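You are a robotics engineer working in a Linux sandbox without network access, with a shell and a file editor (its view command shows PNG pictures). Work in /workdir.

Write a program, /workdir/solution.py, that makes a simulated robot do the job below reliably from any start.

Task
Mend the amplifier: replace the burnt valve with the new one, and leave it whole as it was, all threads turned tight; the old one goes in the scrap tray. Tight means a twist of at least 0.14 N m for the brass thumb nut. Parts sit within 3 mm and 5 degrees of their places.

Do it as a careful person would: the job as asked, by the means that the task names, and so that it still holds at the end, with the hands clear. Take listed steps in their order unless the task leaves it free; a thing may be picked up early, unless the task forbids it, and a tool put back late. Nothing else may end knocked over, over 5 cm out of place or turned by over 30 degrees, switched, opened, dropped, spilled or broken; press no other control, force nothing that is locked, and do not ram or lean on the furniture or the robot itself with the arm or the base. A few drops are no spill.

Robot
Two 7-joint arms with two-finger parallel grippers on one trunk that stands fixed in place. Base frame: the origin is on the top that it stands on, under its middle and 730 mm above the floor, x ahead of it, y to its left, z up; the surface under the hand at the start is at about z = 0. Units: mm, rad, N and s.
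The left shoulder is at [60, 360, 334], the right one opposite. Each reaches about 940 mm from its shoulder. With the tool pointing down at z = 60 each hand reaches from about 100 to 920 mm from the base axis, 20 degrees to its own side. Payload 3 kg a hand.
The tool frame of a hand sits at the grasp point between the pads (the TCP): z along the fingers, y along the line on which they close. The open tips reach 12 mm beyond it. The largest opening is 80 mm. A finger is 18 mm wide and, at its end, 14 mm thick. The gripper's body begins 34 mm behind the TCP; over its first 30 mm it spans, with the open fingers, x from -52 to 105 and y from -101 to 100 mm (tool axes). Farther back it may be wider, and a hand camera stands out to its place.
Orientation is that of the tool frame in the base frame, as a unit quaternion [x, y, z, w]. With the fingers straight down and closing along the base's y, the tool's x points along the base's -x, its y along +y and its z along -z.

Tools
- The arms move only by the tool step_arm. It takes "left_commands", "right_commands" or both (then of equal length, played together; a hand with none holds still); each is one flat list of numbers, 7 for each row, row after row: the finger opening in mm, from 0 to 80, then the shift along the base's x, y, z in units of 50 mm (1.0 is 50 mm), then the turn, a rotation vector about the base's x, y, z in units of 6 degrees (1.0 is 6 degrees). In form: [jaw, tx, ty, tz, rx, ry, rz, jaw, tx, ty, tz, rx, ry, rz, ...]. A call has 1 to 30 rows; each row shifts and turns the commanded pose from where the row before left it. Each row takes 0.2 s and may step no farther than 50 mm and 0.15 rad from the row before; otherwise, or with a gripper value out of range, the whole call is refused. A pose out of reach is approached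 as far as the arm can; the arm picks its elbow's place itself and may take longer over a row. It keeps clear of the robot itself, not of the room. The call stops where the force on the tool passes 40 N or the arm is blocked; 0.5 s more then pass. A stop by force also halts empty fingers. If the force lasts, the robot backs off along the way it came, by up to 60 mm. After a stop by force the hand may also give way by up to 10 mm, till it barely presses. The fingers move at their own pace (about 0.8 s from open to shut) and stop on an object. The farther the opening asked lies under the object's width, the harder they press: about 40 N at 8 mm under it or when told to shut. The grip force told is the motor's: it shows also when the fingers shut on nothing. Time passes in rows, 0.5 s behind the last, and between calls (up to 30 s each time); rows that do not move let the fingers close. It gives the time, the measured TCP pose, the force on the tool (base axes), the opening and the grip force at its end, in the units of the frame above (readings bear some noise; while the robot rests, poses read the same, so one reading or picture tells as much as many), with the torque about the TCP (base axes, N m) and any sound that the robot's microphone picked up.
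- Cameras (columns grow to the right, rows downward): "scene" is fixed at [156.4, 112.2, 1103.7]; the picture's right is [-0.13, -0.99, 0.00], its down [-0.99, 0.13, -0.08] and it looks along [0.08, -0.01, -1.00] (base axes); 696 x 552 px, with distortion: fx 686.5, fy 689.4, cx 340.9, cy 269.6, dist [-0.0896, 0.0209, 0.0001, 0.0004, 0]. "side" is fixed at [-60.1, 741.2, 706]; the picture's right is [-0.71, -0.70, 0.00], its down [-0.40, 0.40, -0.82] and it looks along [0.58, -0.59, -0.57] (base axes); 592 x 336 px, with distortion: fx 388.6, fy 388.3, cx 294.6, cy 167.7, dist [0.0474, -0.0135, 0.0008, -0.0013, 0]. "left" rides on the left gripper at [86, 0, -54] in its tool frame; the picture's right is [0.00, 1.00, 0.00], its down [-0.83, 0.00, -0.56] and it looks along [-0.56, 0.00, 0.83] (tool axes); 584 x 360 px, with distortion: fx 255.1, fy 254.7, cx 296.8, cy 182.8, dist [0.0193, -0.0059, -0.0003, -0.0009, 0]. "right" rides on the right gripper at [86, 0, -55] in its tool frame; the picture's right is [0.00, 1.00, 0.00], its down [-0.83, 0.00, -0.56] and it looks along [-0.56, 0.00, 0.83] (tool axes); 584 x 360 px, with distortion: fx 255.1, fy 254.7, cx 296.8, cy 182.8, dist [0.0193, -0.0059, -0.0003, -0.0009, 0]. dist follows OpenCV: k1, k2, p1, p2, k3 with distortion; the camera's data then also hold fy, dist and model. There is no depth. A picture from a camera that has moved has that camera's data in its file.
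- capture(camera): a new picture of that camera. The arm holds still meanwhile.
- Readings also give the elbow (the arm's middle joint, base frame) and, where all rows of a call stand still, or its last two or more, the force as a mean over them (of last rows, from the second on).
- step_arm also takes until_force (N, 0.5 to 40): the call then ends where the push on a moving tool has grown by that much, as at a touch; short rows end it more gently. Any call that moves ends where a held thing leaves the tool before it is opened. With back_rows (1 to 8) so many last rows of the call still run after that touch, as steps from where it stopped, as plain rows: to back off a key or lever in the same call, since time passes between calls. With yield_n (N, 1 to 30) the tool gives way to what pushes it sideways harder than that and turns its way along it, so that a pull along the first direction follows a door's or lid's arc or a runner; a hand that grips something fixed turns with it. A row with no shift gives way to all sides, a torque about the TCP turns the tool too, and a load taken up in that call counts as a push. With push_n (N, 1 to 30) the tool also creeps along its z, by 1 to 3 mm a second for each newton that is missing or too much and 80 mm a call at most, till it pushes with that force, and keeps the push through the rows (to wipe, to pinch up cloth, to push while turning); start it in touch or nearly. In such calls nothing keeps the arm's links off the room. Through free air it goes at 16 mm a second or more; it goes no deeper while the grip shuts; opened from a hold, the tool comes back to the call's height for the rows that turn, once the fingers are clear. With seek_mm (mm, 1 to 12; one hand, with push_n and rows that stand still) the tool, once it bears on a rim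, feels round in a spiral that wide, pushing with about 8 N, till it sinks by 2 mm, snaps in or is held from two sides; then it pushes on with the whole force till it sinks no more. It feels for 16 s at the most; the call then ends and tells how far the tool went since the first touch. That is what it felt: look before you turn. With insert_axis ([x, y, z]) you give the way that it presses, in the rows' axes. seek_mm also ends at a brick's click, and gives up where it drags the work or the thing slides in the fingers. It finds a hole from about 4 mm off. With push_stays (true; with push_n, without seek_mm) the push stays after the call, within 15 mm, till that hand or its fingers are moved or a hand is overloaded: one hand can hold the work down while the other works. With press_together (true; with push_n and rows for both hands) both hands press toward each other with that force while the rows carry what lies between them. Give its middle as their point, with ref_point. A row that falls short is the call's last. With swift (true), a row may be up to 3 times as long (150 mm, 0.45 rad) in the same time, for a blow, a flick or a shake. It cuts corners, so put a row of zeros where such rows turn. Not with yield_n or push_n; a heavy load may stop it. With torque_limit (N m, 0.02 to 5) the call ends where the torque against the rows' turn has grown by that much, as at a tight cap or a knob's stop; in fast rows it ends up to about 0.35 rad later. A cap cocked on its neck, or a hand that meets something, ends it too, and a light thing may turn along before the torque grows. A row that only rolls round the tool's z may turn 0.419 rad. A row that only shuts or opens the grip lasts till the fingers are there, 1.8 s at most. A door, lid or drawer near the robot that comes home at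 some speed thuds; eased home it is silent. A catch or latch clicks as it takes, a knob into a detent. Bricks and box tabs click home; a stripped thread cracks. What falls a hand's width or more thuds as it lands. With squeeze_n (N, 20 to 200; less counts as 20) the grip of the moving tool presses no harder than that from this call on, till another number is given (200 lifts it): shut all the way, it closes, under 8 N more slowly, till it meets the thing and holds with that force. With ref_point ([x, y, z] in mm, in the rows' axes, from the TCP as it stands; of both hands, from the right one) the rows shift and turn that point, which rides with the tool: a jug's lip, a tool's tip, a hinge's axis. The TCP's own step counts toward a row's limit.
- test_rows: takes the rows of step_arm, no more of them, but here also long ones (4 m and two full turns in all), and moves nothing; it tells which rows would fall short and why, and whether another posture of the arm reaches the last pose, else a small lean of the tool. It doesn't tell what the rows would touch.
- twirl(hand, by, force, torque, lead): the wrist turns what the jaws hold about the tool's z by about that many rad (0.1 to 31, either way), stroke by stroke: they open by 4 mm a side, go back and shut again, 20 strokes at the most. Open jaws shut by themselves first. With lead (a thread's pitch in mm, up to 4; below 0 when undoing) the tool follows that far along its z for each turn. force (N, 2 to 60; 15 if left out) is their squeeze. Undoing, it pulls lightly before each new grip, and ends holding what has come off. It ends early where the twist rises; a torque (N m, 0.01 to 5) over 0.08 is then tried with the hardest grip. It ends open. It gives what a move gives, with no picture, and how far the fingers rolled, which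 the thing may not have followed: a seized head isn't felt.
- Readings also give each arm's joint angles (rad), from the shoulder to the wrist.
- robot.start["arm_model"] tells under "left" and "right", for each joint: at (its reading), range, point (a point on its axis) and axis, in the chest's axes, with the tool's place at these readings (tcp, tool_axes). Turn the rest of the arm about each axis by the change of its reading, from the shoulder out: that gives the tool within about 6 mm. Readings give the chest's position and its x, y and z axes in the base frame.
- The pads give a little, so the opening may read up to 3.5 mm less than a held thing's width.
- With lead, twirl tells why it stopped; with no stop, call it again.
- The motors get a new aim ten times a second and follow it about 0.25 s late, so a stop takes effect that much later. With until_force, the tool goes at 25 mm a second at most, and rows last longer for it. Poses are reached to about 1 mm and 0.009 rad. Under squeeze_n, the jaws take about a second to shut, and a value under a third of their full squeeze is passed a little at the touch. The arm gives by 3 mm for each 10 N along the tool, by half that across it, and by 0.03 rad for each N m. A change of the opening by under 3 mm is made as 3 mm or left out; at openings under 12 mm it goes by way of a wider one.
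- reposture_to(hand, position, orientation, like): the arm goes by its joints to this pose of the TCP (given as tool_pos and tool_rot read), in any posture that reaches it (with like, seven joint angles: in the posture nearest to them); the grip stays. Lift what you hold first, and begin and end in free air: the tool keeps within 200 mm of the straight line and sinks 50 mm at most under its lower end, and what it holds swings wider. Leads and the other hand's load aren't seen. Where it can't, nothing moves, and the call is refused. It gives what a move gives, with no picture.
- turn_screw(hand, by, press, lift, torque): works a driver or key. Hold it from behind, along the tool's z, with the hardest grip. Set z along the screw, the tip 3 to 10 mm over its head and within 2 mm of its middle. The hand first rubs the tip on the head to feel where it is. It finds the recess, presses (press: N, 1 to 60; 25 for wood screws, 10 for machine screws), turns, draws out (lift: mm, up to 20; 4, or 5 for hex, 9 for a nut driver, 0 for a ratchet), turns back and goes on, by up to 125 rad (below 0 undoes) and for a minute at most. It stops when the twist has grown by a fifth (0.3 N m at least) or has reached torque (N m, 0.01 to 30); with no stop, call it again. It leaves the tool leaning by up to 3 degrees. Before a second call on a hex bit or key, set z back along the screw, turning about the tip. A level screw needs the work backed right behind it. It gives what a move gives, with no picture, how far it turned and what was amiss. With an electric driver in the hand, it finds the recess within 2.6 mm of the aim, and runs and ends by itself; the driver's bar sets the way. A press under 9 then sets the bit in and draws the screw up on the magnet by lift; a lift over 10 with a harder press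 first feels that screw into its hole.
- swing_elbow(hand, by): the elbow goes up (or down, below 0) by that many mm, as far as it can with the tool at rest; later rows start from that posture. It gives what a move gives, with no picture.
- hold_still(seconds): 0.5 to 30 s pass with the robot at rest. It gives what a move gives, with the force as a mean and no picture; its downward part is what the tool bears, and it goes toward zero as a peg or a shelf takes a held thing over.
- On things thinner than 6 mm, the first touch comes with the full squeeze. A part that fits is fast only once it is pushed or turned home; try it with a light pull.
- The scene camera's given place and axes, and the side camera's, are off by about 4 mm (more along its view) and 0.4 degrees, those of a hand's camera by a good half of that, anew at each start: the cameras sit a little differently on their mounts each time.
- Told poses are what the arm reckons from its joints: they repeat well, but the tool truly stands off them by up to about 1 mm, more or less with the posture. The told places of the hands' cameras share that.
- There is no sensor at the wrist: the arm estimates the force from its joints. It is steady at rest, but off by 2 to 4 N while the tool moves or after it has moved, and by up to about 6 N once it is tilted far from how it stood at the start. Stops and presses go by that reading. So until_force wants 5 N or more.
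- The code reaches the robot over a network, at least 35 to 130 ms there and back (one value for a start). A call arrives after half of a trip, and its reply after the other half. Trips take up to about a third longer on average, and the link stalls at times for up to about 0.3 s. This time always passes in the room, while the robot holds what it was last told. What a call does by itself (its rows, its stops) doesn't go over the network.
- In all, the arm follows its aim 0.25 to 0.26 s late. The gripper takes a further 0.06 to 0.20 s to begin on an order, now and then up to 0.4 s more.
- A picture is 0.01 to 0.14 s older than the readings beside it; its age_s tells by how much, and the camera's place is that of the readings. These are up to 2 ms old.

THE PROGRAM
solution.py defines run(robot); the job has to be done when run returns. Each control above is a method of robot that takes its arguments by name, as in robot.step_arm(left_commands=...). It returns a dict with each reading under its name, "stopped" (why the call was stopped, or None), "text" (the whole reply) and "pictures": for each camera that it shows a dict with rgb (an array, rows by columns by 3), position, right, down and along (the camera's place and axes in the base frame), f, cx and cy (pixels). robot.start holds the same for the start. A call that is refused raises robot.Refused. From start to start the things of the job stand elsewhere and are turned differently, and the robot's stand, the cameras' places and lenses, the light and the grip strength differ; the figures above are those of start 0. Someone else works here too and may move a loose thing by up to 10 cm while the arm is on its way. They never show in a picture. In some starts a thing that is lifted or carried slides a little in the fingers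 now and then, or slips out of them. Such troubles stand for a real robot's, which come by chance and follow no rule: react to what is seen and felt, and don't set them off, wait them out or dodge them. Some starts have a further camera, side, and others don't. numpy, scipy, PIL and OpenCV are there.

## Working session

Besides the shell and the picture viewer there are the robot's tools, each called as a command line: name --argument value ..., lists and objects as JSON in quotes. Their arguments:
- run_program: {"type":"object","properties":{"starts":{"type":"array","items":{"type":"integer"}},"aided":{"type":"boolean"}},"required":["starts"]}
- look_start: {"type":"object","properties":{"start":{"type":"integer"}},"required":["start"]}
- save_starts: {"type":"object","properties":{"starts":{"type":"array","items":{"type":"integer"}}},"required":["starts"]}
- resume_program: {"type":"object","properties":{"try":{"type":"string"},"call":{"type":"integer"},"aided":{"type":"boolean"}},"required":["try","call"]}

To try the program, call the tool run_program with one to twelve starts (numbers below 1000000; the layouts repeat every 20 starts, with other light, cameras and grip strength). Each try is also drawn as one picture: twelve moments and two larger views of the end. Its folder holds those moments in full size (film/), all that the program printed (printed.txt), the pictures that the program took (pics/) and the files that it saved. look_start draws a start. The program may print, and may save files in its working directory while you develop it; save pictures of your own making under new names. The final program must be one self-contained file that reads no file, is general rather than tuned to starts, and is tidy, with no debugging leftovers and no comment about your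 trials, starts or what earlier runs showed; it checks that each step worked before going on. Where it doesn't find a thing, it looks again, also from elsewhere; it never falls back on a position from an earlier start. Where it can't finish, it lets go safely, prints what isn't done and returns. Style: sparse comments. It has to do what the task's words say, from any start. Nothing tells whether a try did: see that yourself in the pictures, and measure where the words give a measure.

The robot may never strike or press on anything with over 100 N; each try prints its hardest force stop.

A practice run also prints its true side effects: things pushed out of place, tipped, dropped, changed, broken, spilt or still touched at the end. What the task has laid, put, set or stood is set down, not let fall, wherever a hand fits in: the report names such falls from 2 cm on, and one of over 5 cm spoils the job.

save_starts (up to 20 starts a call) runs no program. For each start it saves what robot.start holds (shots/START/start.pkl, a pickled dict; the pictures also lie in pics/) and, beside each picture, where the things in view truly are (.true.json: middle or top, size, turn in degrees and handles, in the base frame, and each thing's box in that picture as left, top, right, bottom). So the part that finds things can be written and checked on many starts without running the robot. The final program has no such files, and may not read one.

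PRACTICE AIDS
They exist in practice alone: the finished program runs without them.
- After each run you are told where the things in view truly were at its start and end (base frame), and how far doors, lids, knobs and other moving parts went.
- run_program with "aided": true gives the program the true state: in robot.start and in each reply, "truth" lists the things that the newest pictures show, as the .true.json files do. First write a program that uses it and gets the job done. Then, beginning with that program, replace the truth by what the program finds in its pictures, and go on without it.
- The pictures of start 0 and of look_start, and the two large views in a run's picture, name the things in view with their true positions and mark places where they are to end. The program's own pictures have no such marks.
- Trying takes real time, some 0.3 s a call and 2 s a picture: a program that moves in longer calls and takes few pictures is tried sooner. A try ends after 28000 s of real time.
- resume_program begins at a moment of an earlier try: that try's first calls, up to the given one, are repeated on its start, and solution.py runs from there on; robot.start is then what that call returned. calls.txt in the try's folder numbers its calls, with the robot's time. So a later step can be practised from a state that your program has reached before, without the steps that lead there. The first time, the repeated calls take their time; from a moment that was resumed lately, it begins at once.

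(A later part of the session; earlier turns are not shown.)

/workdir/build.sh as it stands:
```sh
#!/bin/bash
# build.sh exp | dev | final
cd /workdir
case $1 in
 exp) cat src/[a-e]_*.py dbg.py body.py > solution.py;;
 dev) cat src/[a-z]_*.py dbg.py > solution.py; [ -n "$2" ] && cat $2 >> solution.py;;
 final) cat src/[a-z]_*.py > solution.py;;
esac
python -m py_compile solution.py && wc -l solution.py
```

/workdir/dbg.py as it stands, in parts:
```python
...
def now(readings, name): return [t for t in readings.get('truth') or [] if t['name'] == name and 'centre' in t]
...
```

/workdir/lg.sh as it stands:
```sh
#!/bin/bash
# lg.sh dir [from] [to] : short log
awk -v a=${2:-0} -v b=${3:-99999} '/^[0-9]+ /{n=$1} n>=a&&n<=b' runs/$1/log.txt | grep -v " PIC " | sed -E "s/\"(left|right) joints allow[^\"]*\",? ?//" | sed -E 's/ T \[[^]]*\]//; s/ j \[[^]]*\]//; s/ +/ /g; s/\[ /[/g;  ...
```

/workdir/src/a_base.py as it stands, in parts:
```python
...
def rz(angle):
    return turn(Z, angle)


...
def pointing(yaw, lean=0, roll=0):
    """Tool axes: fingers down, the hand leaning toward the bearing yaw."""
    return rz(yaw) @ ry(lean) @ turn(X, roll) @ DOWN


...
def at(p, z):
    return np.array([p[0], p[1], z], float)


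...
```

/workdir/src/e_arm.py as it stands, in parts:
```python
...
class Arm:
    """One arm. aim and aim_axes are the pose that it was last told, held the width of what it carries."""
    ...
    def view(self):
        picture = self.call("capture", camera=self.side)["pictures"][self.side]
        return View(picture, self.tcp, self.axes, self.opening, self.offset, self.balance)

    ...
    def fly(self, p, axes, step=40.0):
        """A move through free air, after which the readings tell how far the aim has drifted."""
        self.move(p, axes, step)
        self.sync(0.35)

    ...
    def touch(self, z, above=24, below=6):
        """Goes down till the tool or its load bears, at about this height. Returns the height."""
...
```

run_program --starts '[21,39,25,36,28,26,24,32,22,33,27,37]' --aided true

```text
start 21: the program ran to its end; ended at 481 s after 332 calls; force stops 0; side effects: none; picture: runs/041_start21/film.png
truly, at the start (base frame, mm): valve cage middle [352.0, 75.0, 117.0], turned -90.0 degrees; new valve middle [261.0, 184.0, 25.0], turned -173.0 degrees; output valve middle [352.0, 75.0, 93.0], turned -90.0 degrees; rectifier valve middle [352.0, 19.0, 90.0], turned -90.0 degrees; valve shield middle [352.0, 131.0, 98.0], turned -90.0 degrees; brass thumb nut middle [352.0, 199.0, 70.0], turned -90.0 degrees; brass thumb nut middle [352.0, -49.0, 70.0], turned -90.0 degrees; scrap tray top [439.0, -215.0, 14.0], turned -90.0 degrees; leaflet middle [604.0, 75.0, 143.0], turned -90.0 degrees; scrap tray middle [439.0, -215.0, 24.0], turned -90.0 degrees; amplifier chassis middle [385.0, 75.0, 66.0], turned -90.0 degrees; blue job board middle [440.0, 75.0, 13.0], turned -90.0 degrees
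truly, at the end (base frame, mm): valve cage middle [244.0, -165.0, 67.0], turned -90.0 degrees; new valve middle [332.0, 354.0, 25.0], turned -1.0 degrees; output valve middle [353.0, 75.0, 93.0], turned -90.0 degrees; rectifier valve middle [353.0, 19.0, 90.0], turned -90.0 degrees; valve shield middle [400.0, -109.0, 48.0], turned -90.0 degrees; brass thumb nut middle [382.0, 208.0, 67.0], turned -106.0 degrees; brass thumb nut middle [382.0, -59.0, 67.0], turned -88.0 degrees; burnt valve middle [436.0, -224.0, 28.0], turned -151.0 degrees; scrap tray top [440.0, -215.0, 14.0], turned -90.0 degrees
! 235 ['fit_new_valve', 'stand_valve_up'] something was in the way of the fingers
! 258 ['fit_new_valve', 'stand_valve_up'] something was in the way of the fingers
! 281 ['fit_new_valve', 'stand_valve_up'] something was in the way of the fingers
! 304 ['fit_new_valve', 'stand_valve_up'] something was in the way of the fingers
! 327 ['fit_new_valve', 'stand_valve_up'] something was in the way of the fingers
Stopped because something was in the way of the fingers. Not done: plug the new valve in; put on the shield; put on the cage; screw on the right nut; screw on the left nut

start 39: the program ran to its end; ended at 508 s after 363 calls; force stops 0; side effects: none; picture: runs/041_start39/film.png
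truly, at the start (base frame, mm): valve cage middle [352.0, 75.0, 117.0], turned -90.0 degrees; new valve middle [341.0, 285.0, 25.0], turned 145.0 degrees; output valve middle [352.0, 75.0, 93.0], turned -90.0 degrees; rectifier valve middle [352.0, 19.0, 90.0], turned -90.0 degrees; valve shield middle [352.0, 131.0, 98.0], turned -90.0 degrees; brass thumb nut middle [352.0, 199.0, 70.0], turned -90.0 degrees; brass thumb nut middle [352.0, -49.0, 70.0], turned -90.0 degrees; scrap tray top [439.0, -215.0, 14.0], turned -90.0 degrees; leaflet middle [604.0, 75.0, 143.0], turned -90.0 degrees; scrap tray middle [439.0, -215.0, 24.0], turned -90.0 degrees; amplifier chassis middle [385.0, 75.0, 66.0], turned -90.0 degrees
truly, at the end (base frame, mm): valve cage middle [245.0, -165.0, 67.0], turned -90.0 degrees; new valve middle [334.0, 356.0, 25.0], turned -2.0 degrees; output valve middle [352.0, 75.0, 93.0], turned -90.0 degrees; rectifier valve middle [352.0, 19.0, 90.0], turned -90.0 degrees; valve shield middle [401.0, -110.0, 48.0], turned -90.0 degrees; brass thumb nut middle [385.0, 207.0, 67.0], turned -89.0 degrees; brass thumb nut middle [384.0, -54.0, 67.0], turned 87.0 degrees; burnt valve middle [430.0, -215.0, 28.0], turned -153.0 degrees; scrap tray top [440.0, -215.0, 14.0], turned -90.0 degrees
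! 120 ['take_off_nut', 'lay_nut_down'] a part slipped out of the hand
! 266 ['fit_new_valve', 'stand_valve_up'] something was in the way of the fingers
! 289 ['fit_new_valve', 'stand_valve_up'] something was in the way of the fingers
! 312 ['fit_new_valve', 'stand_valve_up'] something was in the way of the fingers
! 335 ['fit_new_valve', 'stand_valve_up'] something was in the way of the fingers
! 358 ['fit_new_valve', 'stand_valve_up'] something was in the way of the fingers
Stopped because something was in the way of the fingers. Not done: plug the new valve in; put on the shield; put on the cage; screw on the right nut; screw on the left nut

start 25: the program ran to its end; ended at 1037 s after 658 calls; force stops 0; side effects: none; picture: runs/041_start25/film.png
truly, at the start (base frame, mm): valve cage middle [352.0, 75.0, 117.0], turned -90.0 degrees; new valve middle [255.0, 154.0, 25.0], turned 155.0 degrees; output valve middle [352.0, 75.0, 93.0], turned -90.0 degrees; rectifier valve middle [352.0, 19.0, 90.0], turned -90.0 degrees; valve shield middle [352.0, 131.0, 98.0], turned -90.0 degrees; brass thumb nut middle [352.0, 199.0, 70.0], turned -90.0 degrees; brass thumb nut middle [352.0, -49.0, 70.0], turned -90.0 degrees; scrap tray top [439.0, -215.0, 14.0], turned -90.0 degrees; leaflet middle [604.0, 75.0, 143.0], turned -90.0 degrees; amplifier chassis middle [385.0, 75.0, 66.0], turned -90.0 degrees; blue job board middle [440.0, 75.0, 13.0], turned -90.0 degrees; scrap tray middle [439.0, -215.0, 24.0], turned -90.0 degrees
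truly, at the end (base frame, mm): valve cage middle [353.0, 74.0, 117.0], turned -90.0 degrees; new valve middle [352.0, 131.0, 87.0], turned -92.0 degrees; output valve middle [352.0, 75.0, 93.0], turned -90.0 degrees; rectifier valve middle [353.0, 19.0, 90.0], turned -90.0 degrees; valve shield middle [352.0, 131.0, 98.0], turned -90.0 degrees; brass thumb nut middle [352.0, 199.0, 70.0], turned 115.0 degrees; brass thumb nut middle [353.0, -49.0, 70.0], turned 133.0 degrees; burnt valve middle [434.0, -207.0, 29.0], turned -78.0 degrees; scrap tray top [439.0, -215.0, 14.0], turned -90.0 degrees
! 233 ['fit_new_valve', 'stand_valve_up'] the new valve wasn't found
! 347 ['fit_new_valve', 'plug_valve_in'] the new valve doesn't go into its socket
! 412 ['fit_new_valve', 'plug_valve_in'] the new valve doesn't go into its socket

start 36: the program ran to its end; ended at 779 s after 490 calls; force stops 0; side effects: none; picture: runs/041_start36/film.png
truly, at the start (base frame, mm): valve cage middle [352.0, 75.0, 117.0], turned -90.0 degrees; new valve middle [392.0, 295.0, 25.0], turned 93.0 degrees; output valve middle [352.0, 75.0, 93.0], turned -90.0 degrees; rectifier valve middle [352.0, 19.0, 90.0], turned -90.0 degrees; valve shield middle [352.0, 131.0, 98.0], turned -90.0 degrees; brass thumb nut middle [352.0, 199.0, 70.0], turned -90.0 degrees; brass thumb nut middle [352.0, -49.0, 70.0], turned -90.0 degrees; scrap tray top [439.0, -215.0, 14.0], turned -90.0 degrees; scrap tray middle [439.0, -215.0, 24.0], turned -90.0 degrees; leaflet middle [604.0, 75.0, 143.0], turned -90.0 degrees; amplifier chassis middle [385.0, 75.0, 66.0], turned -90.0 degrees; blue job board middle [440.0, 75.0, 13.0], turned -90.0 degrees
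truly, at the end (base frame, mm): valve cage middle [353.0, 74.0, 117.0], turned -90.0 degrees; new valve middle [352.0, 131.0, 87.0], turned -90.0 degrees; output valve middle [352.0, 75.0, 93.0], turned -90.0 degrees; rectifier valve middle [352.0, 19.0, 90.0], turned -90.0 degrees; valve shield middle [352.0, 131.0, 98.0], turned -90.0 degrees; brass thumb nut middle [352.0, 199.0, 70.0], turned 27.0 degrees; brass thumb nut middle [352.0, -49.0, 70.0], turned 75.0 degrees; burnt valve middle [434.0, -226.0, 28.0], turned -153.0 degrees; scrap tray top [439.0, -215.0, 14.0], turned -90.0 degrees

start 28: the program ran to its end; ended at 716 s after 479 calls; force stops 0; side effects: none; picture: runs/041_start28/film.png
truly, at the start (base frame, mm): valve cage middle [352.0, 25.0, 117.0], turned -90.0 degrees; new valve middle [358.0, 267.0, 25.0], turned -133.0 degrees; output valve middle [352.0, 25.0, 93.0], turned -90.0 degrees; rectifier valve middle [352.0, -31.0, 90.0], turned -90.0 degrees; valve shield middle [352.0, 81.0, 98.0], turned -90.0 degrees; brass thumb nut middle [352.0, 149.0, 70.0], turned -90.0 degrees; brass thumb nut middle [352.0, -99.0, 70.0], turned -90.0 degrees; scrap tray top [439.0, -265.0, 14.0], turned -90.0 degrees; leaflet middle [604.0, 25.0, 143.0], turned -90.0 degrees; amplifier chassis middle [385.0, 25.0, 66.0], turned -90.0 degrees; scrap tray middle [439.0, -265.0, 24.0], turned -90.0 degrees; blue job board middle [440.0, 25.0, 13.0], turned -90.0 degrees
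truly, at the end (base frame, mm): valve cage middle [352.0, 24.0, 117.0], turned -90.0 degrees; new valve middle [352.0, 81.0, 87.0], turned -89.0 degrees; output valve middle [352.0, 25.0, 93.0], turned -90.0 degrees; rectifier valve middle [352.0, -31.0, 90.0], turned -90.0 degrees; valve shield middle [352.0, 81.0, 98.0], turned -90.0 degrees; brass thumb nut middle [352.0, 149.0, 70.0], turned 21.0 degrees; brass thumb nut middle [353.0, -99.0, 70.0], turned -135.0 degrees; burnt valve middle [432.0, -270.0, 28.0], turned -156.0 degrees; scrap tray top [439.0, -265.0, 14.0], turned -90.0 degrees

start 26: the program ran to its end; ended at 783 s after 513 calls; force stops 0; side effects: none; picture: runs/041_start26/film.png
truly, at the start (base frame, mm): valve cage middle [352.0, 25.0, 117.0], turned -90.0 degrees; new valve middle [262.0, 155.0, 25.0], turned 53.0 degrees; output valve middle [352.0, 25.0, 93.0], turned -90.0 degrees; rectifier valve middle [352.0, -31.0, 90.0], turned -90.0 degrees; valve shield middle [352.0, 81.0, 98.0], turned -90.0 degrees; brass thumb nut middle [352.0, 149.0, 70.0], turned -90.0 degrees; brass thumb nut middle [352.0, -99.0, 70.0], turned -90.0 degrees; scrap tray top [439.0, -265.0, 14.0], turned -90.0 degrees; leaflet middle [604.0, 25.0, 143.0], turned -90.0 degrees
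truly, at the end (base frame, mm): valve cage middle [353.0, 25.0, 117.0], turned -90.0 degrees; new valve middle [352.0, 81.0, 88.0], turned -90.0 degrees; output valve middle [352.0, 25.0, 93.0], turned -90.0 degrees; rectifier valve middle [352.0, -31.0, 90.0], turned -90.0 degrees; valve shield middle [352.0, 81.0, 98.0], turned -90.0 degrees; brass thumb nut middle [352.0, 149.0, 70.0], turned 115.0 degrees; brass thumb nut middle [352.0, -99.0, 70.0], turned 73.0 degrees; burnt valve middle [435.0, -271.0, 28.0], turned -159.0 degrees; scrap tray top [439.0, -265.0, 14.0], turned -90.0 degrees

start 24: the program ran to its end; ended at 752 s after 481 calls; force stops 0; side effects: none; picture: runs/041_start24/film.png
truly, at the start (base frame, mm): valve cage middle [352.0, 75.0, 117.0], turned -90.0 degrees; new valve middle [268.0, 166.0, 25.0], turned -68.0 degrees; output valve middle [352.0, 75.0, 93.0], turned -90.0 degrees; rectifier valve middle [352.0, 19.0, 90.0], turned -90.0 degrees; valve shield middle [352.0, 131.0, 98.0], turned -90.0 degrees; brass thumb nut middle [352.0, 199.0, 70.0], turned -90.0 degrees; brass thumb nut middle [352.0, -49.0, 70.0], turned -90.0 degrees; scrap tray top [439.0, -215.0, 14.0], turned -90.0 degrees; scrap tray middle [439.0, -215.0, 24.0], turned -90.0 degrees; leaflet middle [604.0, 75.0, 143.0], turned -90.0 degrees
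truly, at the end (base frame, mm): valve cage middle [353.0, 75.0, 117.0], turned -90.0 degrees; new valve middle [353.0, 131.0, 88.0], turned -90.0 degrees; output valve middle [353.0, 75.0, 93.0], turned -90.0 degrees; rectifier valve middle [352.0, 19.0, 90.0], turned -90.0 degrees; valve shield middle [353.0, 131.0, 98.0], turned -90.0 degrees; brass thumb nut middle [353.0, 199.0, 70.0], turned -27.0 degrees; brass thumb nut middle [352.0, -49.0, 70.0], turned 133.0 degrees; burnt valve middle [435.0, -218.0, 28.0], turned -154.0 degrees; scrap tray top [440.0, -215.0, 14.0], turned -90.0 degrees

start 32: the program ran to its end; ended at 794 s after 493 calls; force stops 0; side effects: none; picture: runs/041_start32/film.png
truly, at the start (base frame, mm): valve cage middle [352.0, 75.0, 117.0], turned -90.0 degrees; new valve middle [253.0, 147.0, 25.0], turned -111.0 degrees; output valve middle [352.0, 75.0, 93.0], turned -90.0 degrees; rectifier valve middle [352.0, 19.0, 90.0], turned -90.0 degrees; valve shield middle [352.0, 131.0, 98.0], turned -90.0 degrees; brass thumb nut middle [352.0, 199.0, 70.0], turned -90.0 degrees; brass thumb nut middle [352.0, -49.0, 70.0], turned -90.0 degrees; scrap tray top [439.0, -215.0, 14.0], turned -90.0 degrees; leaflet middle [604.0, 75.0, 143.0], turned -90.0 degrees; amplifier chassis middle [385.0, 75.0, 66.0], turned -90.0 degrees; blue job board middle [440.0, 75.0, 13.0], turned -90.0 degrees
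truly, at the end (base frame, mm): valve cage middle [353.0, 75.0, 117.0], turned -90.0 degrees; new valve middle [353.0, 131.0, 88.0], turned -90.0 degrees; output valve middle [352.0, 75.0, 93.0], turned -90.0 degrees; rectifier valve middle [352.0, 19.0, 90.0], turned -90.0 degrees; valve shield middle [352.0, 131.0, 98.0], turned -90.0 degrees; brass thumb nut middle [353.0, 199.0, 70.0], turned 57.0 degrees; brass thumb nut middle [352.0, -49.0, 70.0], turned 109.0 degrees; burnt valve middle [428.0, -215.0, 28.0], turned -158.0 degrees; scrap tray top [439.0, -215.0, 14.0], turned -90.0 degrees

start 22: the program ran to its end; ended at 453 s after 334 calls; force stops 0; side effects: none; picture: runs/041_start22/film.png
truly, at the start (base frame, mm): valve cage middle [352.0, 75.0, 117.0], turned -90.0 degrees; new valve middle [353.0, 257.0, 25.0], turned -56.0 degrees; output valve middle [352.0, 75.0, 93.0], turned -90.0 degrees; rectifier valve middle [352.0, 19.0, 90.0], turned -90.0 degrees; valve shield middle [352.0, 131.0, 98.0], turned -90.0 degrees; brass thumb nut middle [352.0, 199.0, 70.0], turned -90.0 degrees; brass thumb nut middle [352.0, -49.0, 70.0], turned -90.0 degrees; scrap tray top [439.0, -215.0, 14.0], turned -90.0 degrees; leaflet middle [604.0, 75.0, 143.0], turned -90.0 degrees; amplifier chassis middle [385.0, 75.0, 66.0], turned -90.0 degrees; blue job board middle [440.0, 75.0, 13.0], turned -90.0 degrees; scrap tray middle [439.0, -215.0, 24.0], turned -90.0 degrees
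truly, at the end (base frame, mm): valve cage middle [243.0, -164.0, 67.0], turned -90.0 degrees; new valve middle [334.0, 354.0, 25.0], turned 0.0 degrees; output valve middle [353.0, 75.0, 93.0], turned -90.0 degrees; rectifier valve middle [353.0, 19.0, 90.0], turned -90.0 degrees; valve shield middle [402.0, -110.0, 48.0], turned -90.0 degrees; brass thumb nut middle [382.0, 204.0, 67.0], turned -65.0 degrees; brass thumb nut middle [386.0, -57.0, 67.0], turned -53.0 degrees; burnt valve middle [433.0, -221.0, 28.0], turned -154.0 degrees; scrap tray top [440.0, -215.0, 14.0], turned -90.0 degrees
! 66 ['take_off_nut', 'lay_nut_down'] a part slipped out of the hand
! 237 ['fit_new_valve', 'stand_valve_up'] something was in the way of the fingers
! 260 ['fit_new_valve', 'stand_valve_up'] something was in the way of the fingers
! 283 ['fit_new_valve', 'stand_valve_up'] something was in the way of the fingers
! 306 ['fit_new_valve', 'stand_valve_up'] something was in the way of the fingers
! 329 ['fit_new_valve', 'stand_valve_up'] something was in the way of the fingers
Stopped because something was in the way of the fingers. Not done: plug the new valve in; put on the shield; put on the cage; screw on the right nut; screw on the left nut

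start 33: the program ran to its end; ended at 746 s after 501 calls; force stops 0; side effects: none; picture: runs/041_start33/film.png
truly, at the start (base frame, mm): valve cage middle [352.0, 75.0, 117.0], turned -90.0 degrees; new valve middle [297.0, 283.0, 25.0], turned 60.0 degrees; output valve middle [352.0, 75.0, 93.0], turned -90.0 degrees; rectifier valve middle [352.0, 19.0, 90.0], turned -90.0 degrees; valve shield middle [352.0, 131.0, 98.0], turned -90.0 degrees; brass thumb nut middle [352.0, 199.0, 70.0], turned -90.0 degrees; brass thumb nut middle [352.0, -49.0, 70.0], turned -90.0 degrees; scrap tray top [439.0, -215.0, 14.0], turned -90.0 degrees; leaflet middle [604.0, 75.0, 143.0], turned -90.0 degrees; amplifier chassis middle [385.0, 75.0, 66.0], turned -90.0 degrees; blue job board middle [440.0, 75.0, 13.0], turned -90.0 degrees
truly, at the end (base frame, mm): valve cage middle [353.0, 75.0, 117.0], turned -90.0 degrees; new valve middle [353.0, 131.0, 88.0], turned -91.0 degrees; output valve middle [353.0, 75.0, 93.0], turned -90.0 degrees; rectifier valve middle [353.0, 19.0, 90.0], turned -90.0 degrees; valve shield middle [353.0, 131.0, 98.0], turned -90.0 degrees; brass thumb nut middle [353.0, 199.0, 70.0], turned -70.0 degrees; brass thumb nut middle [353.0, -49.0, 70.0], turned 118.0 degrees; burnt valve middle [426.0, -216.0, 28.0], turned -157.0 degrees; scrap tray top [439.0, -215.0, 14.0], turned -90.0 degrees
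! 231 ['fit_new_valve', 'stand_valve_up'] the new valve wasn't found

start 27: the program ran to its end; ended at 522 s after 379 calls; force stops 0; side effects: none; picture: runs/041_start27/film.png
truly, at the start (base frame, mm): valve cage middle [352.0, 75.0, 117.0], turned -90.0 degrees; new valve middle [386.0, 324.0, 25.0], turned -87.0 degrees; output valve middle [352.0, 75.0, 93.0], turned -90.0 degrees; rectifier valve middle [352.0, 19.0, 90.0], turned -90.0 degrees; valve shield middle [352.0, 131.0, 98.0], turned -90.0 degrees; brass thumb nut middle [352.0, 199.0, 70.0], turned -90.0 degrees; brass thumb nut middle [352.0, -49.0, 70.0], turned -90.0 degrees; scrap tray top [439.0, -215.0, 14.0], turned -90.0 degrees; leaflet middle [604.0, 75.0, 143.0], turned -90.0 degrees; amplifier chassis middle [385.0, 75.0, 66.0], turned -90.0 degrees; blue job board middle [440.0, 75.0, 13.0], turned -90.0 degrees; scrap tray middle [439.0, -215.0, 24.0], turned -90.0 degrees
truly, at the end (base frame, mm): valve cage middle [246.0, -165.0, 67.0], turned -90.0 degrees; new valve middle [418.0, 415.0, 25.0], turned -60.0 degrees; output valve middle [352.0, 75.0, 93.0], turned -90.0 degrees; rectifier valve middle [352.0, 19.0, 90.0], turned -90.0 degrees; valve shield middle [398.0, -110.0, 48.0], turned -90.0 degrees; brass thumb nut middle [382.0, 208.0, 67.0], turned -27.0 degrees; brass thumb nut middle [381.0, -56.0, 67.0], turned -41.0 degrees; burnt valve middle [431.0, -218.0, 28.0], turned -156.0 degrees; scrap tray top [439.0, -215.0, 14.0], turned -90.0 degrees
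! 220 ['fit_new_valve', 'stand_valve_up'] the new valve wasn't found
! 279 ['fit_new_valve', 'plug_valve_in'] the new valve's stripe wasn't found
! 328 ['fit_new_valve', 'stand_valve_up'] something was in the way of the fingers
! 351 ['fit_new_valve', 'stand_valve_up'] something was in the way of the fingers
! 374 ['fit_new_valve', 'stand_valve_up'] something was in the way of the fingers
Stopped because something was in the way of the fingers. Not done: plug the new valve in; put on the shield; put on the cage; screw on the right nut; screw on the left nut

start 37: the program ran to its end; ended at 749 s after 494 calls; force stops 0; side effects: none; picture: runs/041_start37/film.png
truly, at the start (base frame, mm): valve cage middle [352.0, 125.0, 117.0], turned -90.0 degrees; new valve middle [410.0, 442.0, 25.0], turned 84.0 degrees; output valve middle [352.0, 125.0, 93.0], turned -90.0 degrees; rectifier valve middle [352.0, 69.0, 90.0], turned -90.0 degrees; valve shield middle [352.0, 181.0, 98.0], turned -90.0 degrees; brass thumb nut middle [352.0, 249.0, 70.0], turned -90.0 degrees; brass thumb nut middle [352.0, 1.0, 70.0], turned -90.0 degrees; scrap tray top [439.0, -165.0, 14.0], turned -90.0 degrees; leaflet middle [604.0, 125.0, 143.0], turned -90.0 degrees; scrap tray middle [439.0, -165.0, 24.0], turned -90.0 degrees; amplifier chassis middle [385.0, 125.0, 66.0], turned -90.0 degrees
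truly, at the end (base frame, mm): valve cage middle [353.0, 124.0, 117.0], turned -90.0 degrees; new valve middle [353.0, 181.0, 87.0], turned -89.0 degrees; output valve middle [353.0, 125.0, 93.0], turned -90.0 degrees; rectifier valve middle [353.0, 69.0, 90.0], turned -90.0 degrees; valve shield middle [353.0, 181.0, 98.0], turned -90.0 degrees; brass thumb nut middle [353.0, 249.0, 70.0], turned -166.0 degrees; brass thumb nut middle [353.0, 1.0, 70.0], turned 16.0 degrees; burnt valve middle [425.0, -162.0, 28.0], turned -159.0 degrees; scrap tray top [440.0, -165.0, 14.0], turned -90.0 degrees
```

```bash
cd /workdir && W=240 ./lg.sh 041_start21 224 236 | cut -c1-240;  W=200 ./lg.sh 041_start27 204 329 | grep -v "travel/fly\|reaches F" | cut -c1-180
```

```text
224 364.9 l look_down/travel/fly at [439.9 274. 376.5] F [-2.7 -0.5 0.] op 79.9 0.0 
 TRUTH [('new valve', [332.0, 354.0, 25.0], -1.0, 92)]
 = find_valve [333.55 353.06 1.5] <- ['[397.31 274.45 476.47]', '[442. -214. 0.]']
226 367.3 l look_down/travel/fly at [374.5 352.7 266.1] F [-2.2 0.4 0.2] op 79.9 0.0 
227 368.3 l look_down/travel/fly at [374.9 353.1 205.8] F [-1.4 -0.1 -0.5] op 79.9 0.1 
 = find_valve [331.98 353.53 0.5] <- ['[333.55 353.06 1.5]', '[442. -214. 0.]']
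229 369.5 l grasp_valve/travel/fly at [374.4 352.7 265.8] F [-1.8 0.1 -0.6] op 79.9 0.1 
230 370.5 l grasp_valve/travel/fly at [346.2 353.8 266.1] F [-2.5 -0.7 0.1] op 44.0 0.1 
231 371.9 l grasp_valve/travel/fly at [344.9 353.6 127.5] F [-2.9 -0.8 -0.3] op 44.0 0.0 
 = find_valve [332.17 353.34 1.5] <- ['[331.98 353.53 0.5]']
233 373.1 l grasp_valve/travel/fly at [345.4 353.9 63.4] F [-2.3 -0.4 -0.7] op 44.0 0.1 
 = find_valve [331.78 353.29 1.] <- ['[332.17 353.34 1.5]']
235 375.6 l stand_valve_up/grasp_valve/approach {'until_force': 9} at [344.9 353.3 29.8] F [-2.7 -0.1 0.] op 44.0 0.0 ['stop 5 : the force on the tool changed by as much as was asked; the commanded pose now li']
!!! TROUBLE ('something was in the way of the fingers',) ['attempt', 'fit_new_valve', 'stand_valve_up', 'grasp_valve', 'approach', 'check']
236 377.0 l attempt/recover/open at [344.9 353.3 29.8] F [-2.7 -0.2 -0.8] op 51.8 0.0 
 = find_valve [385.12 321.59 276.] <- ['[384.45 319.78 275.]', '[438. -216. 0.]']
209 309.1 l plan_carry/park/fly at [348.9 616. 439.8] F [-0.3 -0.9 0.7] op 79.8 0.1 
 = reaches True <- []
 = plan_carry (<<run_path>.Arm object at 0x7f1355cd8ec0>, (0, -20, 0, -18, 12.5), [476.34 454.16 0.]) <- []
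 = find_valve [385.2 323.83 273.5] <- ['[385.12 321.59 276.]']
 TRUTH [('new valve', [337.0, 379.0, 24.0], -161.0, 93)]
 = find_valve None <- ['[385.12 321.59 276.]']
!!! TROUBLE ("the new valve wasn't found",) ['attempt', 'fit_new_valve', 'stand_valve_up', 'grasp_valve', 'need']
221 319.4 l attempt/recover/open at [383. 343. 71.5] F [1.6 -0.8 1.2] op 51.8 0.1 
222 320.6 l attempt/recover at [382.3 343.6 131.7] F [0.1 -1. -1.3] op 51.8 0.1 
 TRUTH [('new valve', [324.0, 404.0, 25.0], -68.0, 92)]
 = find_base None <- ['[426.34 324.16 26.]', '[1. 0. 0.]']
 = find_stripe None <- ['[426.34 324.16 26.]']
 = find_hole [426.63 323.97 26.] <- ['[426.34 324.16 26.]']
 = find_valve [325.15 397.88 293.5] <- ['[400.64 274.91 470.35]', '[438. -216. 0.]']
 = find_valve [323.3 402.08 293.] <- ['[325.15 397.88 293.5]', '[438. -216. 0.]']
 = find_valve [323.02 402.96 293.5] <- ['[323.3 402.08 293.]']
 = find_valve [323.03 403.55 293.] <- ['[323.02 402.96 293.5]']
243 344.8 l stand_valve_up/grasp_valve/approach {'until_force': 9} at [328.3 391.6 28.6] F [3. 1.5 3.] op 43.8 0.0 
244 346.3 l grasp_valve/take/grip {'squeeze_n': 30} at [328.2 391.7 28.6] F [2.3 1.7 2.] op 26.7 26.3 
245 347.9 l attempt/fit_new_valve/stand_valve_up at [327.9 391.8 98.7] F [2.5 0.6 0.5] op 26.2 24.2 
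246 350.0 l fit_new_valve/stand_valve_up/fly at [426.7 324.5 124.8] F [0.8 1. 1.2] op 26.2 24.1 
247 352.5 l fit_new_valve/stand_valve_up/fly at [426.2 328.1 115.6] F [1.6 -1.1 0.7] op 26.2 23.8 
248 353.3 l stand_valve_up/g/touch at [425.7 328.1 98.9] F [-1.2 -1.4 1.2] op 26.2 24.4 
249 355.5 l stand_valve_up/g/touch {'until_force': 5.5} at [426. 327.9 67.] F [0.7 -1.1 0.1] op 26.2 24.0 ['stop 9 : the force on the tool changed by as much as was asked; the comm
250 356.3 l stand_valve_up/g/touch at [426. 327.9 67.] F [-0.1 -1.2 2.5] op 26.2 24.2 
251 357.0 l stand_valve_up/g/touch at [426. 328.1 67.1] F [0.9 -1.2 0.1] op 26.2 23.6 
 = touch 67.1 <- []
252 358.0 l fit_new_valve/stand_valve_up/open at [426. 328.1 67.] F [1. -1.6 -0.5] op 50.2 0.1 
253 358.9 l attempt/fit_new_valve/stand_valve_up at [415.4 363. 100.9] F [-1.2 -0.9 1.1] op 50.2 0.1 
254 360.6 l attempt/fit_new_valve/stand_valve_up at [416.6 363.1 160.9] F [0.5 -0.8 -0.8] op 50.2 0.1 
 TRUTH [('new valve', [439.0, 262.0, 25.0], -85.0, 92)]
 = fit_chassis [351.66 73.5 -0.43] <- ['[351.23 75.43 -0.09]']
 = find_base None <- ['[426.63 323.97 26.]', '[1. 0. 0.]']
 = find_stripe None <- ['[426.63 323.97 26.]']
 = find_base None <- ['[426.63 323.97 26.]', '[1. 0. 0.]']
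 = find_stripe None <- ['[426.63 323.97 26.]']
 = find_base None <- ['[426.63 323.97 26.]', '[1. 0. 0.]']
 = find_stripe None <- ['[426.63 323.97 26.]']
 = find_base None <- ['[426.63 323.97 26.]', '[1. 0. 0.]']
 = find_stripe None <- ['[426.63 323.97 26.]']
 = find_base None <- ['[426.63 323.97 26.]', '[1. 0. 0.]']
 = find_stripe None <- ['[426.63 323.97 26.]']
 = find_base None <- ['[426.63 323.97 26.]', '[1. 0. 0.]']
 = find_stripe None <- ['[426.63 323.97 26.]']
 = find_base None <- ['[426.63 323.97 26.]', '[1. 0. 0.]']
 = find_stripe None <- ['[426.63 323.97 26.]']
 = find_base None <- ['[426.63 323.97 26.]', '[1. 0. 0.]']
 = find_stripe None <- ['[426.63 323.97 26.]']
 = find_base None <- ['[426.63 323.97 26.]', '[1. 0. 0.]']
 = find_stripe None <- ['[426.63 323.97 26.]']
!!! TROUBLE ("the new valve's stripe wasn't found",) ['attempt', 'fit_new_valve', 'plug_valve_in', 'look_for_stripe']
280 401.6 l attempt/recover/open at [432. 304. 124.4] F [0.9 1. 1.6] op 67.0 0.1 
281 402.6 l attempt/recover at [432.4 304.7 185.2] F [0.3 0.3 1.] op 67.0 0.1 
 = find_base None <- ['[426.63 323.97 26.]', '[1. 0. 0.]']
 = find_stripe None <- ['[426.63 323.97 26.]']
 = find_hole [426.85 323.68 26.] <- ['[426.63 323.97 26.]']
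292 416.6 l stand_valve_up/look_for_valve/unwind reposture_to at [480.7 360.2 399.6] F [0.4 -0.1 -0.3] op 80.0 0.1 
 = find_valve [437.51 256.9 276.] <- ['[401.24 272.32 471.25]', '[438. -216. 0.]']
 = find_valve [437.37 259.59 276.] <- ['[437.51 256.9 276.]', '[438. -216. 0.]']
300 426.4 l plan_carry/park/fly at [349.7 614. 440.1] F [0.7 -1.5 0.4] op 80.0 0.1 
 = reaches True <- []
 = plan_carry (<<run_path>.Arm object at 0x7f1355cd8ec0>, (180, 38, 0, -18, 5), [416.85 413.68 -60.]) <- []
 = find_valve [438.1 260.06 275.] <- ['[437.37 259.59 276.]']
 = find_valve [437.32 258.52 275.] <- ['[437.37 259.59 276.]']
307 437.2 l stand_valve_up/grasp_valve/approach {'until_force': 9} at [435.4 280.7 29.] F [1.8 -1.8 1.6] op 43.9 0.1 
308 438.6 l grasp_valve/take/grip {'squeeze_n': 30} at [435.4 280.8 28.9] F [1.8 -1.8 1.6] op 29.4 26.6 
309 439.6 l stand_valve_up/lay_valve_down/fly at [434.7 280.7 70.1] F [-0.3 -2.4 -0.6] op 29.4 26.2 
310 441.3 l stand_valve_up/lay_valve_down/fly at [406.5 431.9 70.8] F [0.4 -1.3 2.6] op 29.4 26.4 
311 442.1 l stand_valve_up/lay_valve_down/fly at [406.8 432. 52.8] F [-0.9 -1.5 0.5] op 29.4 26.1 
312 443.9 l lay_valve_down/g/touch {'until_force': 5.5} at [406.9 431.5 28.8] F [0.3 -0.4 -0.7] op 29.4 25.9 ['stop 6 : the force on the tool changed by as much as was asked; the c
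 = touch 28.8 <- []
313 444.8 l stand_valve_up/lay_valve_down/open at [406.9 431.5 28.7] F [0.6 -0.6 -1.2] op 44.4 0.1 
314 445.8 l fit_new_valve/stand_valve_up/lay_valve_down at [406.3 431.4 89.6] F [-1.9 0.3 0.3] op 44.4 0.2 
 TRUTH [('new valve', [418.0, 415.0, 25.0], -60.0, 92)]
 = find_valve [419.48 409.76 303.] <- ['[400.65 272.61 471.05]', '[438. -216. 0.]']
 = find_valve [416.47 412.64 300.5] <- ['[419.48 409.76 303.]', '[438. -216. 0.]']
 = find_valve [416.61 413.57 301.5] <- ['[416.47 412.64 300.5]']
 = find_valve [416.3 414.3 301.5] <- ['[416.61 413.57 301.5]']
328 464.7 l stand_valve_up/grasp_valve/approach {'until_force': 9} at [422.9 403.3 29.2] F [1. 0.1 3.] op 43.9 0.1 ['stop 5 : the force on the tool changed by as much as was asked;
!!! TROUBLE ('something was in the way of the fingers',) ['attempt', 'fit_new_valve', 'stand_valve_up', 'grasp_valve', 'approach', 'check']
329 465.6 l attempt/recover/open at [422.9 403.3 29.2] F [1.2 0.4 2.3] op 52.0 0.0 
```

```bash
cd /workdir && grep -n "^24[3-9] \|^25[0-2] " runs/041_start27/calls.txt | cut -c1-120; cat > /tmp/x.py <<'EOF'
def run(robot):
    r = dict(robot.start); arm = Arm(robot, 'left', r); arm.jaw = 0.0
    def show():
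        v = arm.view(); t = now(r, 'new valve')[0]
        print('tcp', arm.tcp, 'op', arm.opening, 'valve in tool', (np.array(t['centre']) - arm.tcp) @ arm.axes, t['centre'], t['yaw'], t['tilt'])
    show()
    arm.fly((426.6, 324, 125), pointing(-35), step=30); show()
    arm.fly(at(np.array((426.6, 324, 0)) - 3.5 * rz(-75)[:, 0], 115), pointing(-75, -47)); show()
    arm.touch(64.3, above=35, below=8); show()
EOF
./build.sh dev /tmp/x.py
```

```text
243:243 344.8 s step_arm
244:244 346.3 s step_arm
245:245 347.9 s step_arm
246:246 350.0 s step_arm
247:247 352.5 s step_arm
248:248 353.3 s step_arm
249:249 355.5 s step_arm
250:250 356.3 s step_arm
251:251 357.0 s step_arm
252:252 358.0 s step_arm
1380 solution.py
```

resume_program --try "041_start27" --call 245 --aided true

```text
start 27: the program ran to its end; ended at 357 s after 10 calls; force stops 0; side effects: new valve is still touched; picture: runs/042_start27/film.png
truly, at the start (base frame, mm): valve cage middle [352.0, 75.0, 117.0], turned -90.0 degrees; new valve middle [386.0, 324.0, 25.0], turned -87.0 degrees; output valve middle [352.0, 75.0, 93.0], turned -90.0 degrees; rectifier valve middle [352.0, 19.0, 90.0], turned -90.0 degrees; valve shield middle [352.0, 131.0, 98.0], turned -90.0 degrees; brass thumb nut middle [352.0, 199.0, 70.0], turned -90.0 degrees; brass thumb nut middle [352.0, -49.0, 70.0], turned -90.0 degrees; scrap tray top [439.0, -215.0, 14.0], turned -90.0 degrees; leaflet middle [604.0, 75.0, 143.0], turned -90.0 degrees; amplifier chassis middle [385.0, 75.0, 66.0], turned -90.0 degrees; blue job board middle [440.0, 75.0, 13.0], turned -90.0 degrees; scrap tray middle [439.0, -215.0, 24.0], turned -90.0 degrees
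truly, at the end (base frame, mm): valve cage middle [246.0, -165.0, 67.0], turned -90.0 degrees; new valve middle [432.0, 310.0, 56.0], turned 104.0 degrees; output valve middle [352.0, 75.0, 93.0], turned -90.0 degrees; rectifier valve middle [352.0, 19.0, 90.0], turned -90.0 degrees; valve shield middle [398.0, -110.0, 48.0], turned -90.0 degrees; brass thumb nut middle [382.0, 208.0, 67.0], turned -27.0 degrees; brass thumb nut middle [381.0, -56.0, 67.0], turned -41.0 degrees; burnt valve middle [431.0, -218.0, 28.0], turned -156.0 degrees; scrap tray top [439.0, -215.0, 14.0], turned -90.0 degrees; amplifier chassis middle [385.0, 75.0, 66.0], turned -90.0 degrees; blue job board middle [440.0, 75.0, 13.0], turned -90.0 degrees; leaflet middle [604.0, 75.0, 143.0], turned -90.0 degrees
tcp [327.8 391.5  98.8] op 26.2 valve in tool [-2.4   0.41 21.34] [323.0, 404.0, 82.0] 109.0 76
tcp [427.  324.6 124.8] op 26.2 valve in tool [-3.34  0.52 20.8 ] [430.0, 323.0, 104.0] 144.0 30
tcp [426.3 327.9 115.3] op 26.2 valve in tool [-3.7   0.2  20.53] [431.0, 311.0, 104.0] 104.0 17
tcp [426.7 328.2  66.9] op 26.2 valve in tool [-4.99  0.44 21.28] [432.0, 310.0, 56.0] 104.0 21
```

```bash
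cd /workdir && W=220 ./lg.sh 041_start25 278 470 | grep -v "travel/fly\|reaches F\|= touch\|= seek" | sed -E "s/\['stop [0-9]+ : the force.*//; s/, 'seek_mm.*\]\}/}/; s/(attempt|fit_new_valve|plug_valve_in)\///g; s/ <- .*//; s/\{'until_force': 5.5\}//; s/op 2[0-9.]* [0-9.]*//" | cut -c1-170 | head -120
```

```text
 = find_valve [436.42 414.9 1.]
279 405.4 l stand_valve_up/grasp_valve/approach {'until_force': 9} at [449.6 415. 28.7] F [-1.9 3.2 0.3] op 44.0 0.0 
280 407.0 l grasp_valve/take/grip {'squeeze_n': 30} at [449.6 414.9 28.7] F [-1.4 4.1 0.3]  
281 408.6 l stand_valve_up at [449.4 415.2 98.3] F [1.7 3.4 -0.1]  
282 410.7 l stand_valve_up/fly at [427.8 324.6 125.1] F [0.4 0.2 0.8]  
283 413.9 l stand_valve_up/fly at [427.1 328.8 114.1] F [-0.3 0.9 1.2]  
284 414.6 l stand_valve_up/g/touch at [427. 328.6 99.3] F [-0.2 1.1 1.8]  
285 417.0 l stand_valve_up/g/touch  at [427.4 329.1 66.8] F [1.2 2. 1.4]  
286 417.7 l stand_valve_up/g/touch at [427.1 329. 66.8] F [2.3 2.5 4.]  
287 418.5 l stand_valve_up/g/touch at [427. 329.1 66.8] F [0.6 2.1 1.8]  
288 419.6 l stand_valve_up/open at [427. 329.1 66.8] F [1. 1.8 1.1] op 49.7 0.1 
289 421.4 l stand_valve_up at [417.8 364.4 101.5] F [1.3 2.1 0.7] op 49.7 0.1 
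290 422.3 l stand_valve_up at [418.2 363.8 161.4] F [-0.6 -0.6 1.3] op 49.7 0.0 
 TRUTH [('new valve', [428.0, 325.0, 52.0], -14.0, 0)]
 = fit_chassis [352.9 73.99 0.22]
 = find_base [427.57 325.26 26.]
 = find_stripe None
 = find_base [428.54 324.99 26.]
 = find_stripe None
 = find_base [429.59 324.59 26.]
 = find_stripe None
 = find_base [427.68 323.63 26.]
 = find_stripe -104.4
305 447.2 l approach {'until_force': 9} at [427.9 324.8 79.3] F [-1.1 0.6 1.2] op 43.8 0.0 
306 448.4 l take/grip {'squeeze_n': 45} at [427.8 324.8 79.1] F [-1.2 0.5 1.4]  
307 449.8 l plug_valve_in at [427.8 324.9 104.1] F [-0.6 0. 0.4]  
 TRUTH [('new valve', [353.0, 131.0, 163.0], -89.0, 0)]
 = find_socket [353.35 130.73 64.]
 = find_base [352.76 130.7 137.56]
 = find_stripe 175.9
312 455.6 l fly at [354. 130.9 165.6] F [0.1 0.9 0.9]  
313 456.4 l g/touch at [352.9 131.2 154.] F [-1.5 0. 1.6]  
314 458.5 l g/touch  at [353.1 131.3 126.4] F [-0.4 0.1 1.9]  
315 459.2 l g/touch at [353.3 131.1 125.5] F [-2.1 -0.7 2.1]  
316 460.4 l g/touch  at [353.6 130.6 122.5] F [1.5 -1.3 0.5]  
317 461.1 l g/touch at [353.7 130.4 122.2] F [0.2 -0.2 4.6]  
318 461.9 l g/touch at [353.6 130.5 122.2] F [0.9 -0.8 -0.5]  
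319 463.8 l press_home {'push_n': 25} at [356.3 128.9 117.4] F [-2.9 -0.3 24.6]  
320 464.5 l press_home at [355.8 129.1 117.8] F [0.2 -0.1 15.7]  
321 472.7 l press_home/g/seek {'push_n': 25} at [355.8 133.5 118.6] F [-2.3 -0.9 5.]  ['the left tool went since the first touch: [0.0, 4.3, 0.8]', 'stop 3 : it sank a
322 474.3 l plug_valve_in at [355.6 133.6 138.] F [-0.8 -0.3 0.2]  
323 475.3 l fly at [352. 129.8 190.] F [-1.5 -0.3 1.]  
 TRUTH [('new valve', [351.0, 129.0, 164.0], -87.0, 4)]
 = find_socket [353.36 130.85 64.]
 = find_base [351.02 128.55 137.06]
 = find_stripe 185.61
325 476.2 l fly at [354.3 132.4 163.4] F [0. 0.5 1.]  
326 476.9 l g/touch at [354.5 131.7 154.2] F [0.1 0.3 0.2]  
327 479.0 l g/touch  at [355.1 131. 127.] F [0.2 -0.1 1.2]  
328 479.9 l g/touch at [355.1 132.3 126.2] F [2.3 1.5 1.5]  
329 480.9 l g/touch  at [354.5 132.3 126.2] F [0.8 0.6 2.2]  
330 481.6 l g/touch at [355.2 132.3 126.] F [2.4 1.9 2.3]  
331 482.4 l g/touch at [354.7 132.3 126.5] F [2.6 1.8 2.2]  
332 484.2 l press_home {'push_n': 25} at [356.1 131.3 117.2] F [2. 6.2 22.5]  
333 484.9 l press_home at [356. 131.6 117.7] F [3.7 3.6 19.9]  
334 501.7 l press_home/g/seek {'push_n': 25} at [354.7 135.3 119.] F [-8. 0.1 10.2]  ['the left tool went since the first touch: [-1.3, 3.5, 1.5]']
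335 503.2 l plug_valve_in at [356.2 135. 136.5] F [0.2 2.3 -0.3]  
336 504.2 l fly at [354. 129. 187.8] F [0.3 -0.3 0.1]  
 TRUTH [('new valve', [353.0, 127.0, 162.0], -87.0, 5)]
 = find_socket [353.21 130.43 64.]
 = find_base [352.74 127.57 137.49]
 = find_stripe 184.17
338 505.2 l fly at [355.6 131.3 163.8] F [-0.1 1. 0.1]  
339 505.9 l g/touch at [355.6 132.1 153.8] F [-0.7 -0.8 0.1]  
340 508.1 l g/touch  at [356. 131. 126.7] F [-0.5 0. 2.1]  
341 508.8 l g/touch at [356.2 132.1 126.7] F [-0.1 -0.5 3.9]  
342 509.6 l g/touch at [356.2 132.1 126.7] F [-0.5 0.1 1.8]  
343 511.4 l press_home {'push_n': 25} at [357.4 130.7 126.6] F [-1. 2. 23.]  
344 512.1 l press_home at [357.2 130. 126.4] F [2.3 0.4 16.5]  
345 520.6 l press_home/g/seek {'push_n': 25} at [358. 132.3 119.1] F [-0.2 1. 4.1]  ['the left tool went since the first touch: [0.6, 2.2, -7.3]', 'stop 3 : it sank an
346 522.2 l plug_valve_in at [358.8 132.3 139.1] F [-0.7 1.1 -0.1]  
347 523.1 l fly at [352.3 129.7 189.6] F [1.3 1.8 0.1]  
!!! TROUBLE ("the new valve doesn't go into its socket",) ['attempt', 'fit_new_valve', 'plug_valve_in']
351 528.8 l stand_in_block/g/touch at [427.4 324.7 124.6] F [0.2 1.3 0.6]  
352 531.8 l stand_in_block/g/touch  at [427.9 324.3 78.5] F [-0.7 1.6 2.1]  
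353 548.9 l stand_in_block/g/seek {'push_n': 5} at [429. 324.7 78.3] F [-2.3 -0.2 7.]  ['the left tool went since the first touch: [1.1, 0.5, -0.1]']
354 550.3 l recover/stand_in_block/open at [428.8 324.8 78.2] F [-0.2 -0.6 1.5] op 44.4 0.0 
355 551.3 l recover/stand_in_block at [428.6 324.5 136.9] F [1.3 0.5 0.9] op 44.4 0.2 
 TRUTH [('new valve', [428.0, 324.0, 52.0], -14.0, 0)]
 = find_base [427.54 324.42 26.]
 = find_stripe None
 = fit_chassis [352.72 74.09 0.14]
 = find_base [427.22 324.5 26.]
 = find_stripe None
 = find_base [428.44 324.41 26.]
 = find_stripe None
 = find_base [429.58 323.9 26.]
 = find_stripe None
 = find_base [427.86 322.91 26.]
 = find_stripe -104.04
374 578.4 l approach {'until_force': 9} at [427.4 325.3 78.5] F [-0.3 2.2 2.4] op 44.0 0.0 
375 579.9 l take/grip {'squeeze_n': 45} at [427.3 325.3 78.4] F [-0.7 2.2 2.]  
376 581.2 l plug_valve_in at [426.7 324.4 103.5] F [0.1 0.2 0.6]  
 TRUTH [('new valve', [352.0, 130.0, 163.0], -84.0, 0)]
 = find_socket [353.5 130.94 64.]
 = find_base [351.95 129.6 138.57]
 = find_stripe 177.25
381 587.0 l fly at [353.4 131.1 164.6] F [1.1 -0.6 1.4]  
382 587.9 l g/touch at [353.2 131.6 154.2] F [-0.4 -0.7 0.2]  
383 590.1 l g/touch  at [354.2 130.9 127.] F [-0.1 -0.6 2.5]  
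384 590.8 l g/touch at [354.4 130.8 127.] F [-0.3 -0.3 5.2]  
385 591.6 l g/touch at [353.9 131.6 126.9] F [-0.3 0. 1.5]  
386 593.4 l press_home {'push_n': 25} at [354.8 129.9 117.4] F [-3.1 -0.4 22.9]  
387 594.1 l press_home at [354.7 130.2 117.5] F [-1. -2.1 15.1]  
388 600.1 l press_home/g/seek {'push_n': 25} at [353.7 127.3 117.6] F [0.3 2.4 1.9]  ['the left tool went since the first touch: [-1.2, -2.6, 0.2]', 'stop 3 : it sank 
389 601.7 l plug_valve_in at [353.4 127.2 137.5] F [-0.1 0.5 0.]  
390 602.6 l fly at [352.3 129.8 189.5] F [0.2 -0.2 0.4]  
 TRUTH [('new valve', [352.0, 131.0, 164.0], -83.0, 4)]
 = find_socket [353.36 131.08 64.]
 = find_base [353.51 131.43 134.96]
 = find_stripe 187.4
392 603.5 l fly at [351.7 129.5 165.1] F [-1. 0.5 0.8]  
393 604.3 l g/touch at [351.7 129.2 154.3] F [0.8 -0.5 0.4]  
394 606.5 l g/touch  at [352.4 130. 126.3] F [-1.3 1.5 0.7]  
395 607.3 l g/touch at [352.6 129.7 126.3] F [-1.7 1.6 3.8]  
396 608.0 l g/touch at [351.9 129.7 126.3] F [-1. 1.2 0.3]  
397 609.8 l press_home {'push_n': 25} at [354.3 127.5 125.8] F [-0.6 -0.3 24.5]  
398 610.6 l press_home at [353.8 127.9 125.7] F [1.7 -1.7 16.6]  
399 627.3 l press_home/g/seek {'push_n': 25} at [355.4 122.7 121.9] F [3.2 -3.8 8.6]  ['the left tool went since the first touch: [1.4, -5.1, -4.0]']
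400 628.9 l plug_valve_in at [352.8 125.6 138.6] F [1.6 0.4 0.1]  
```

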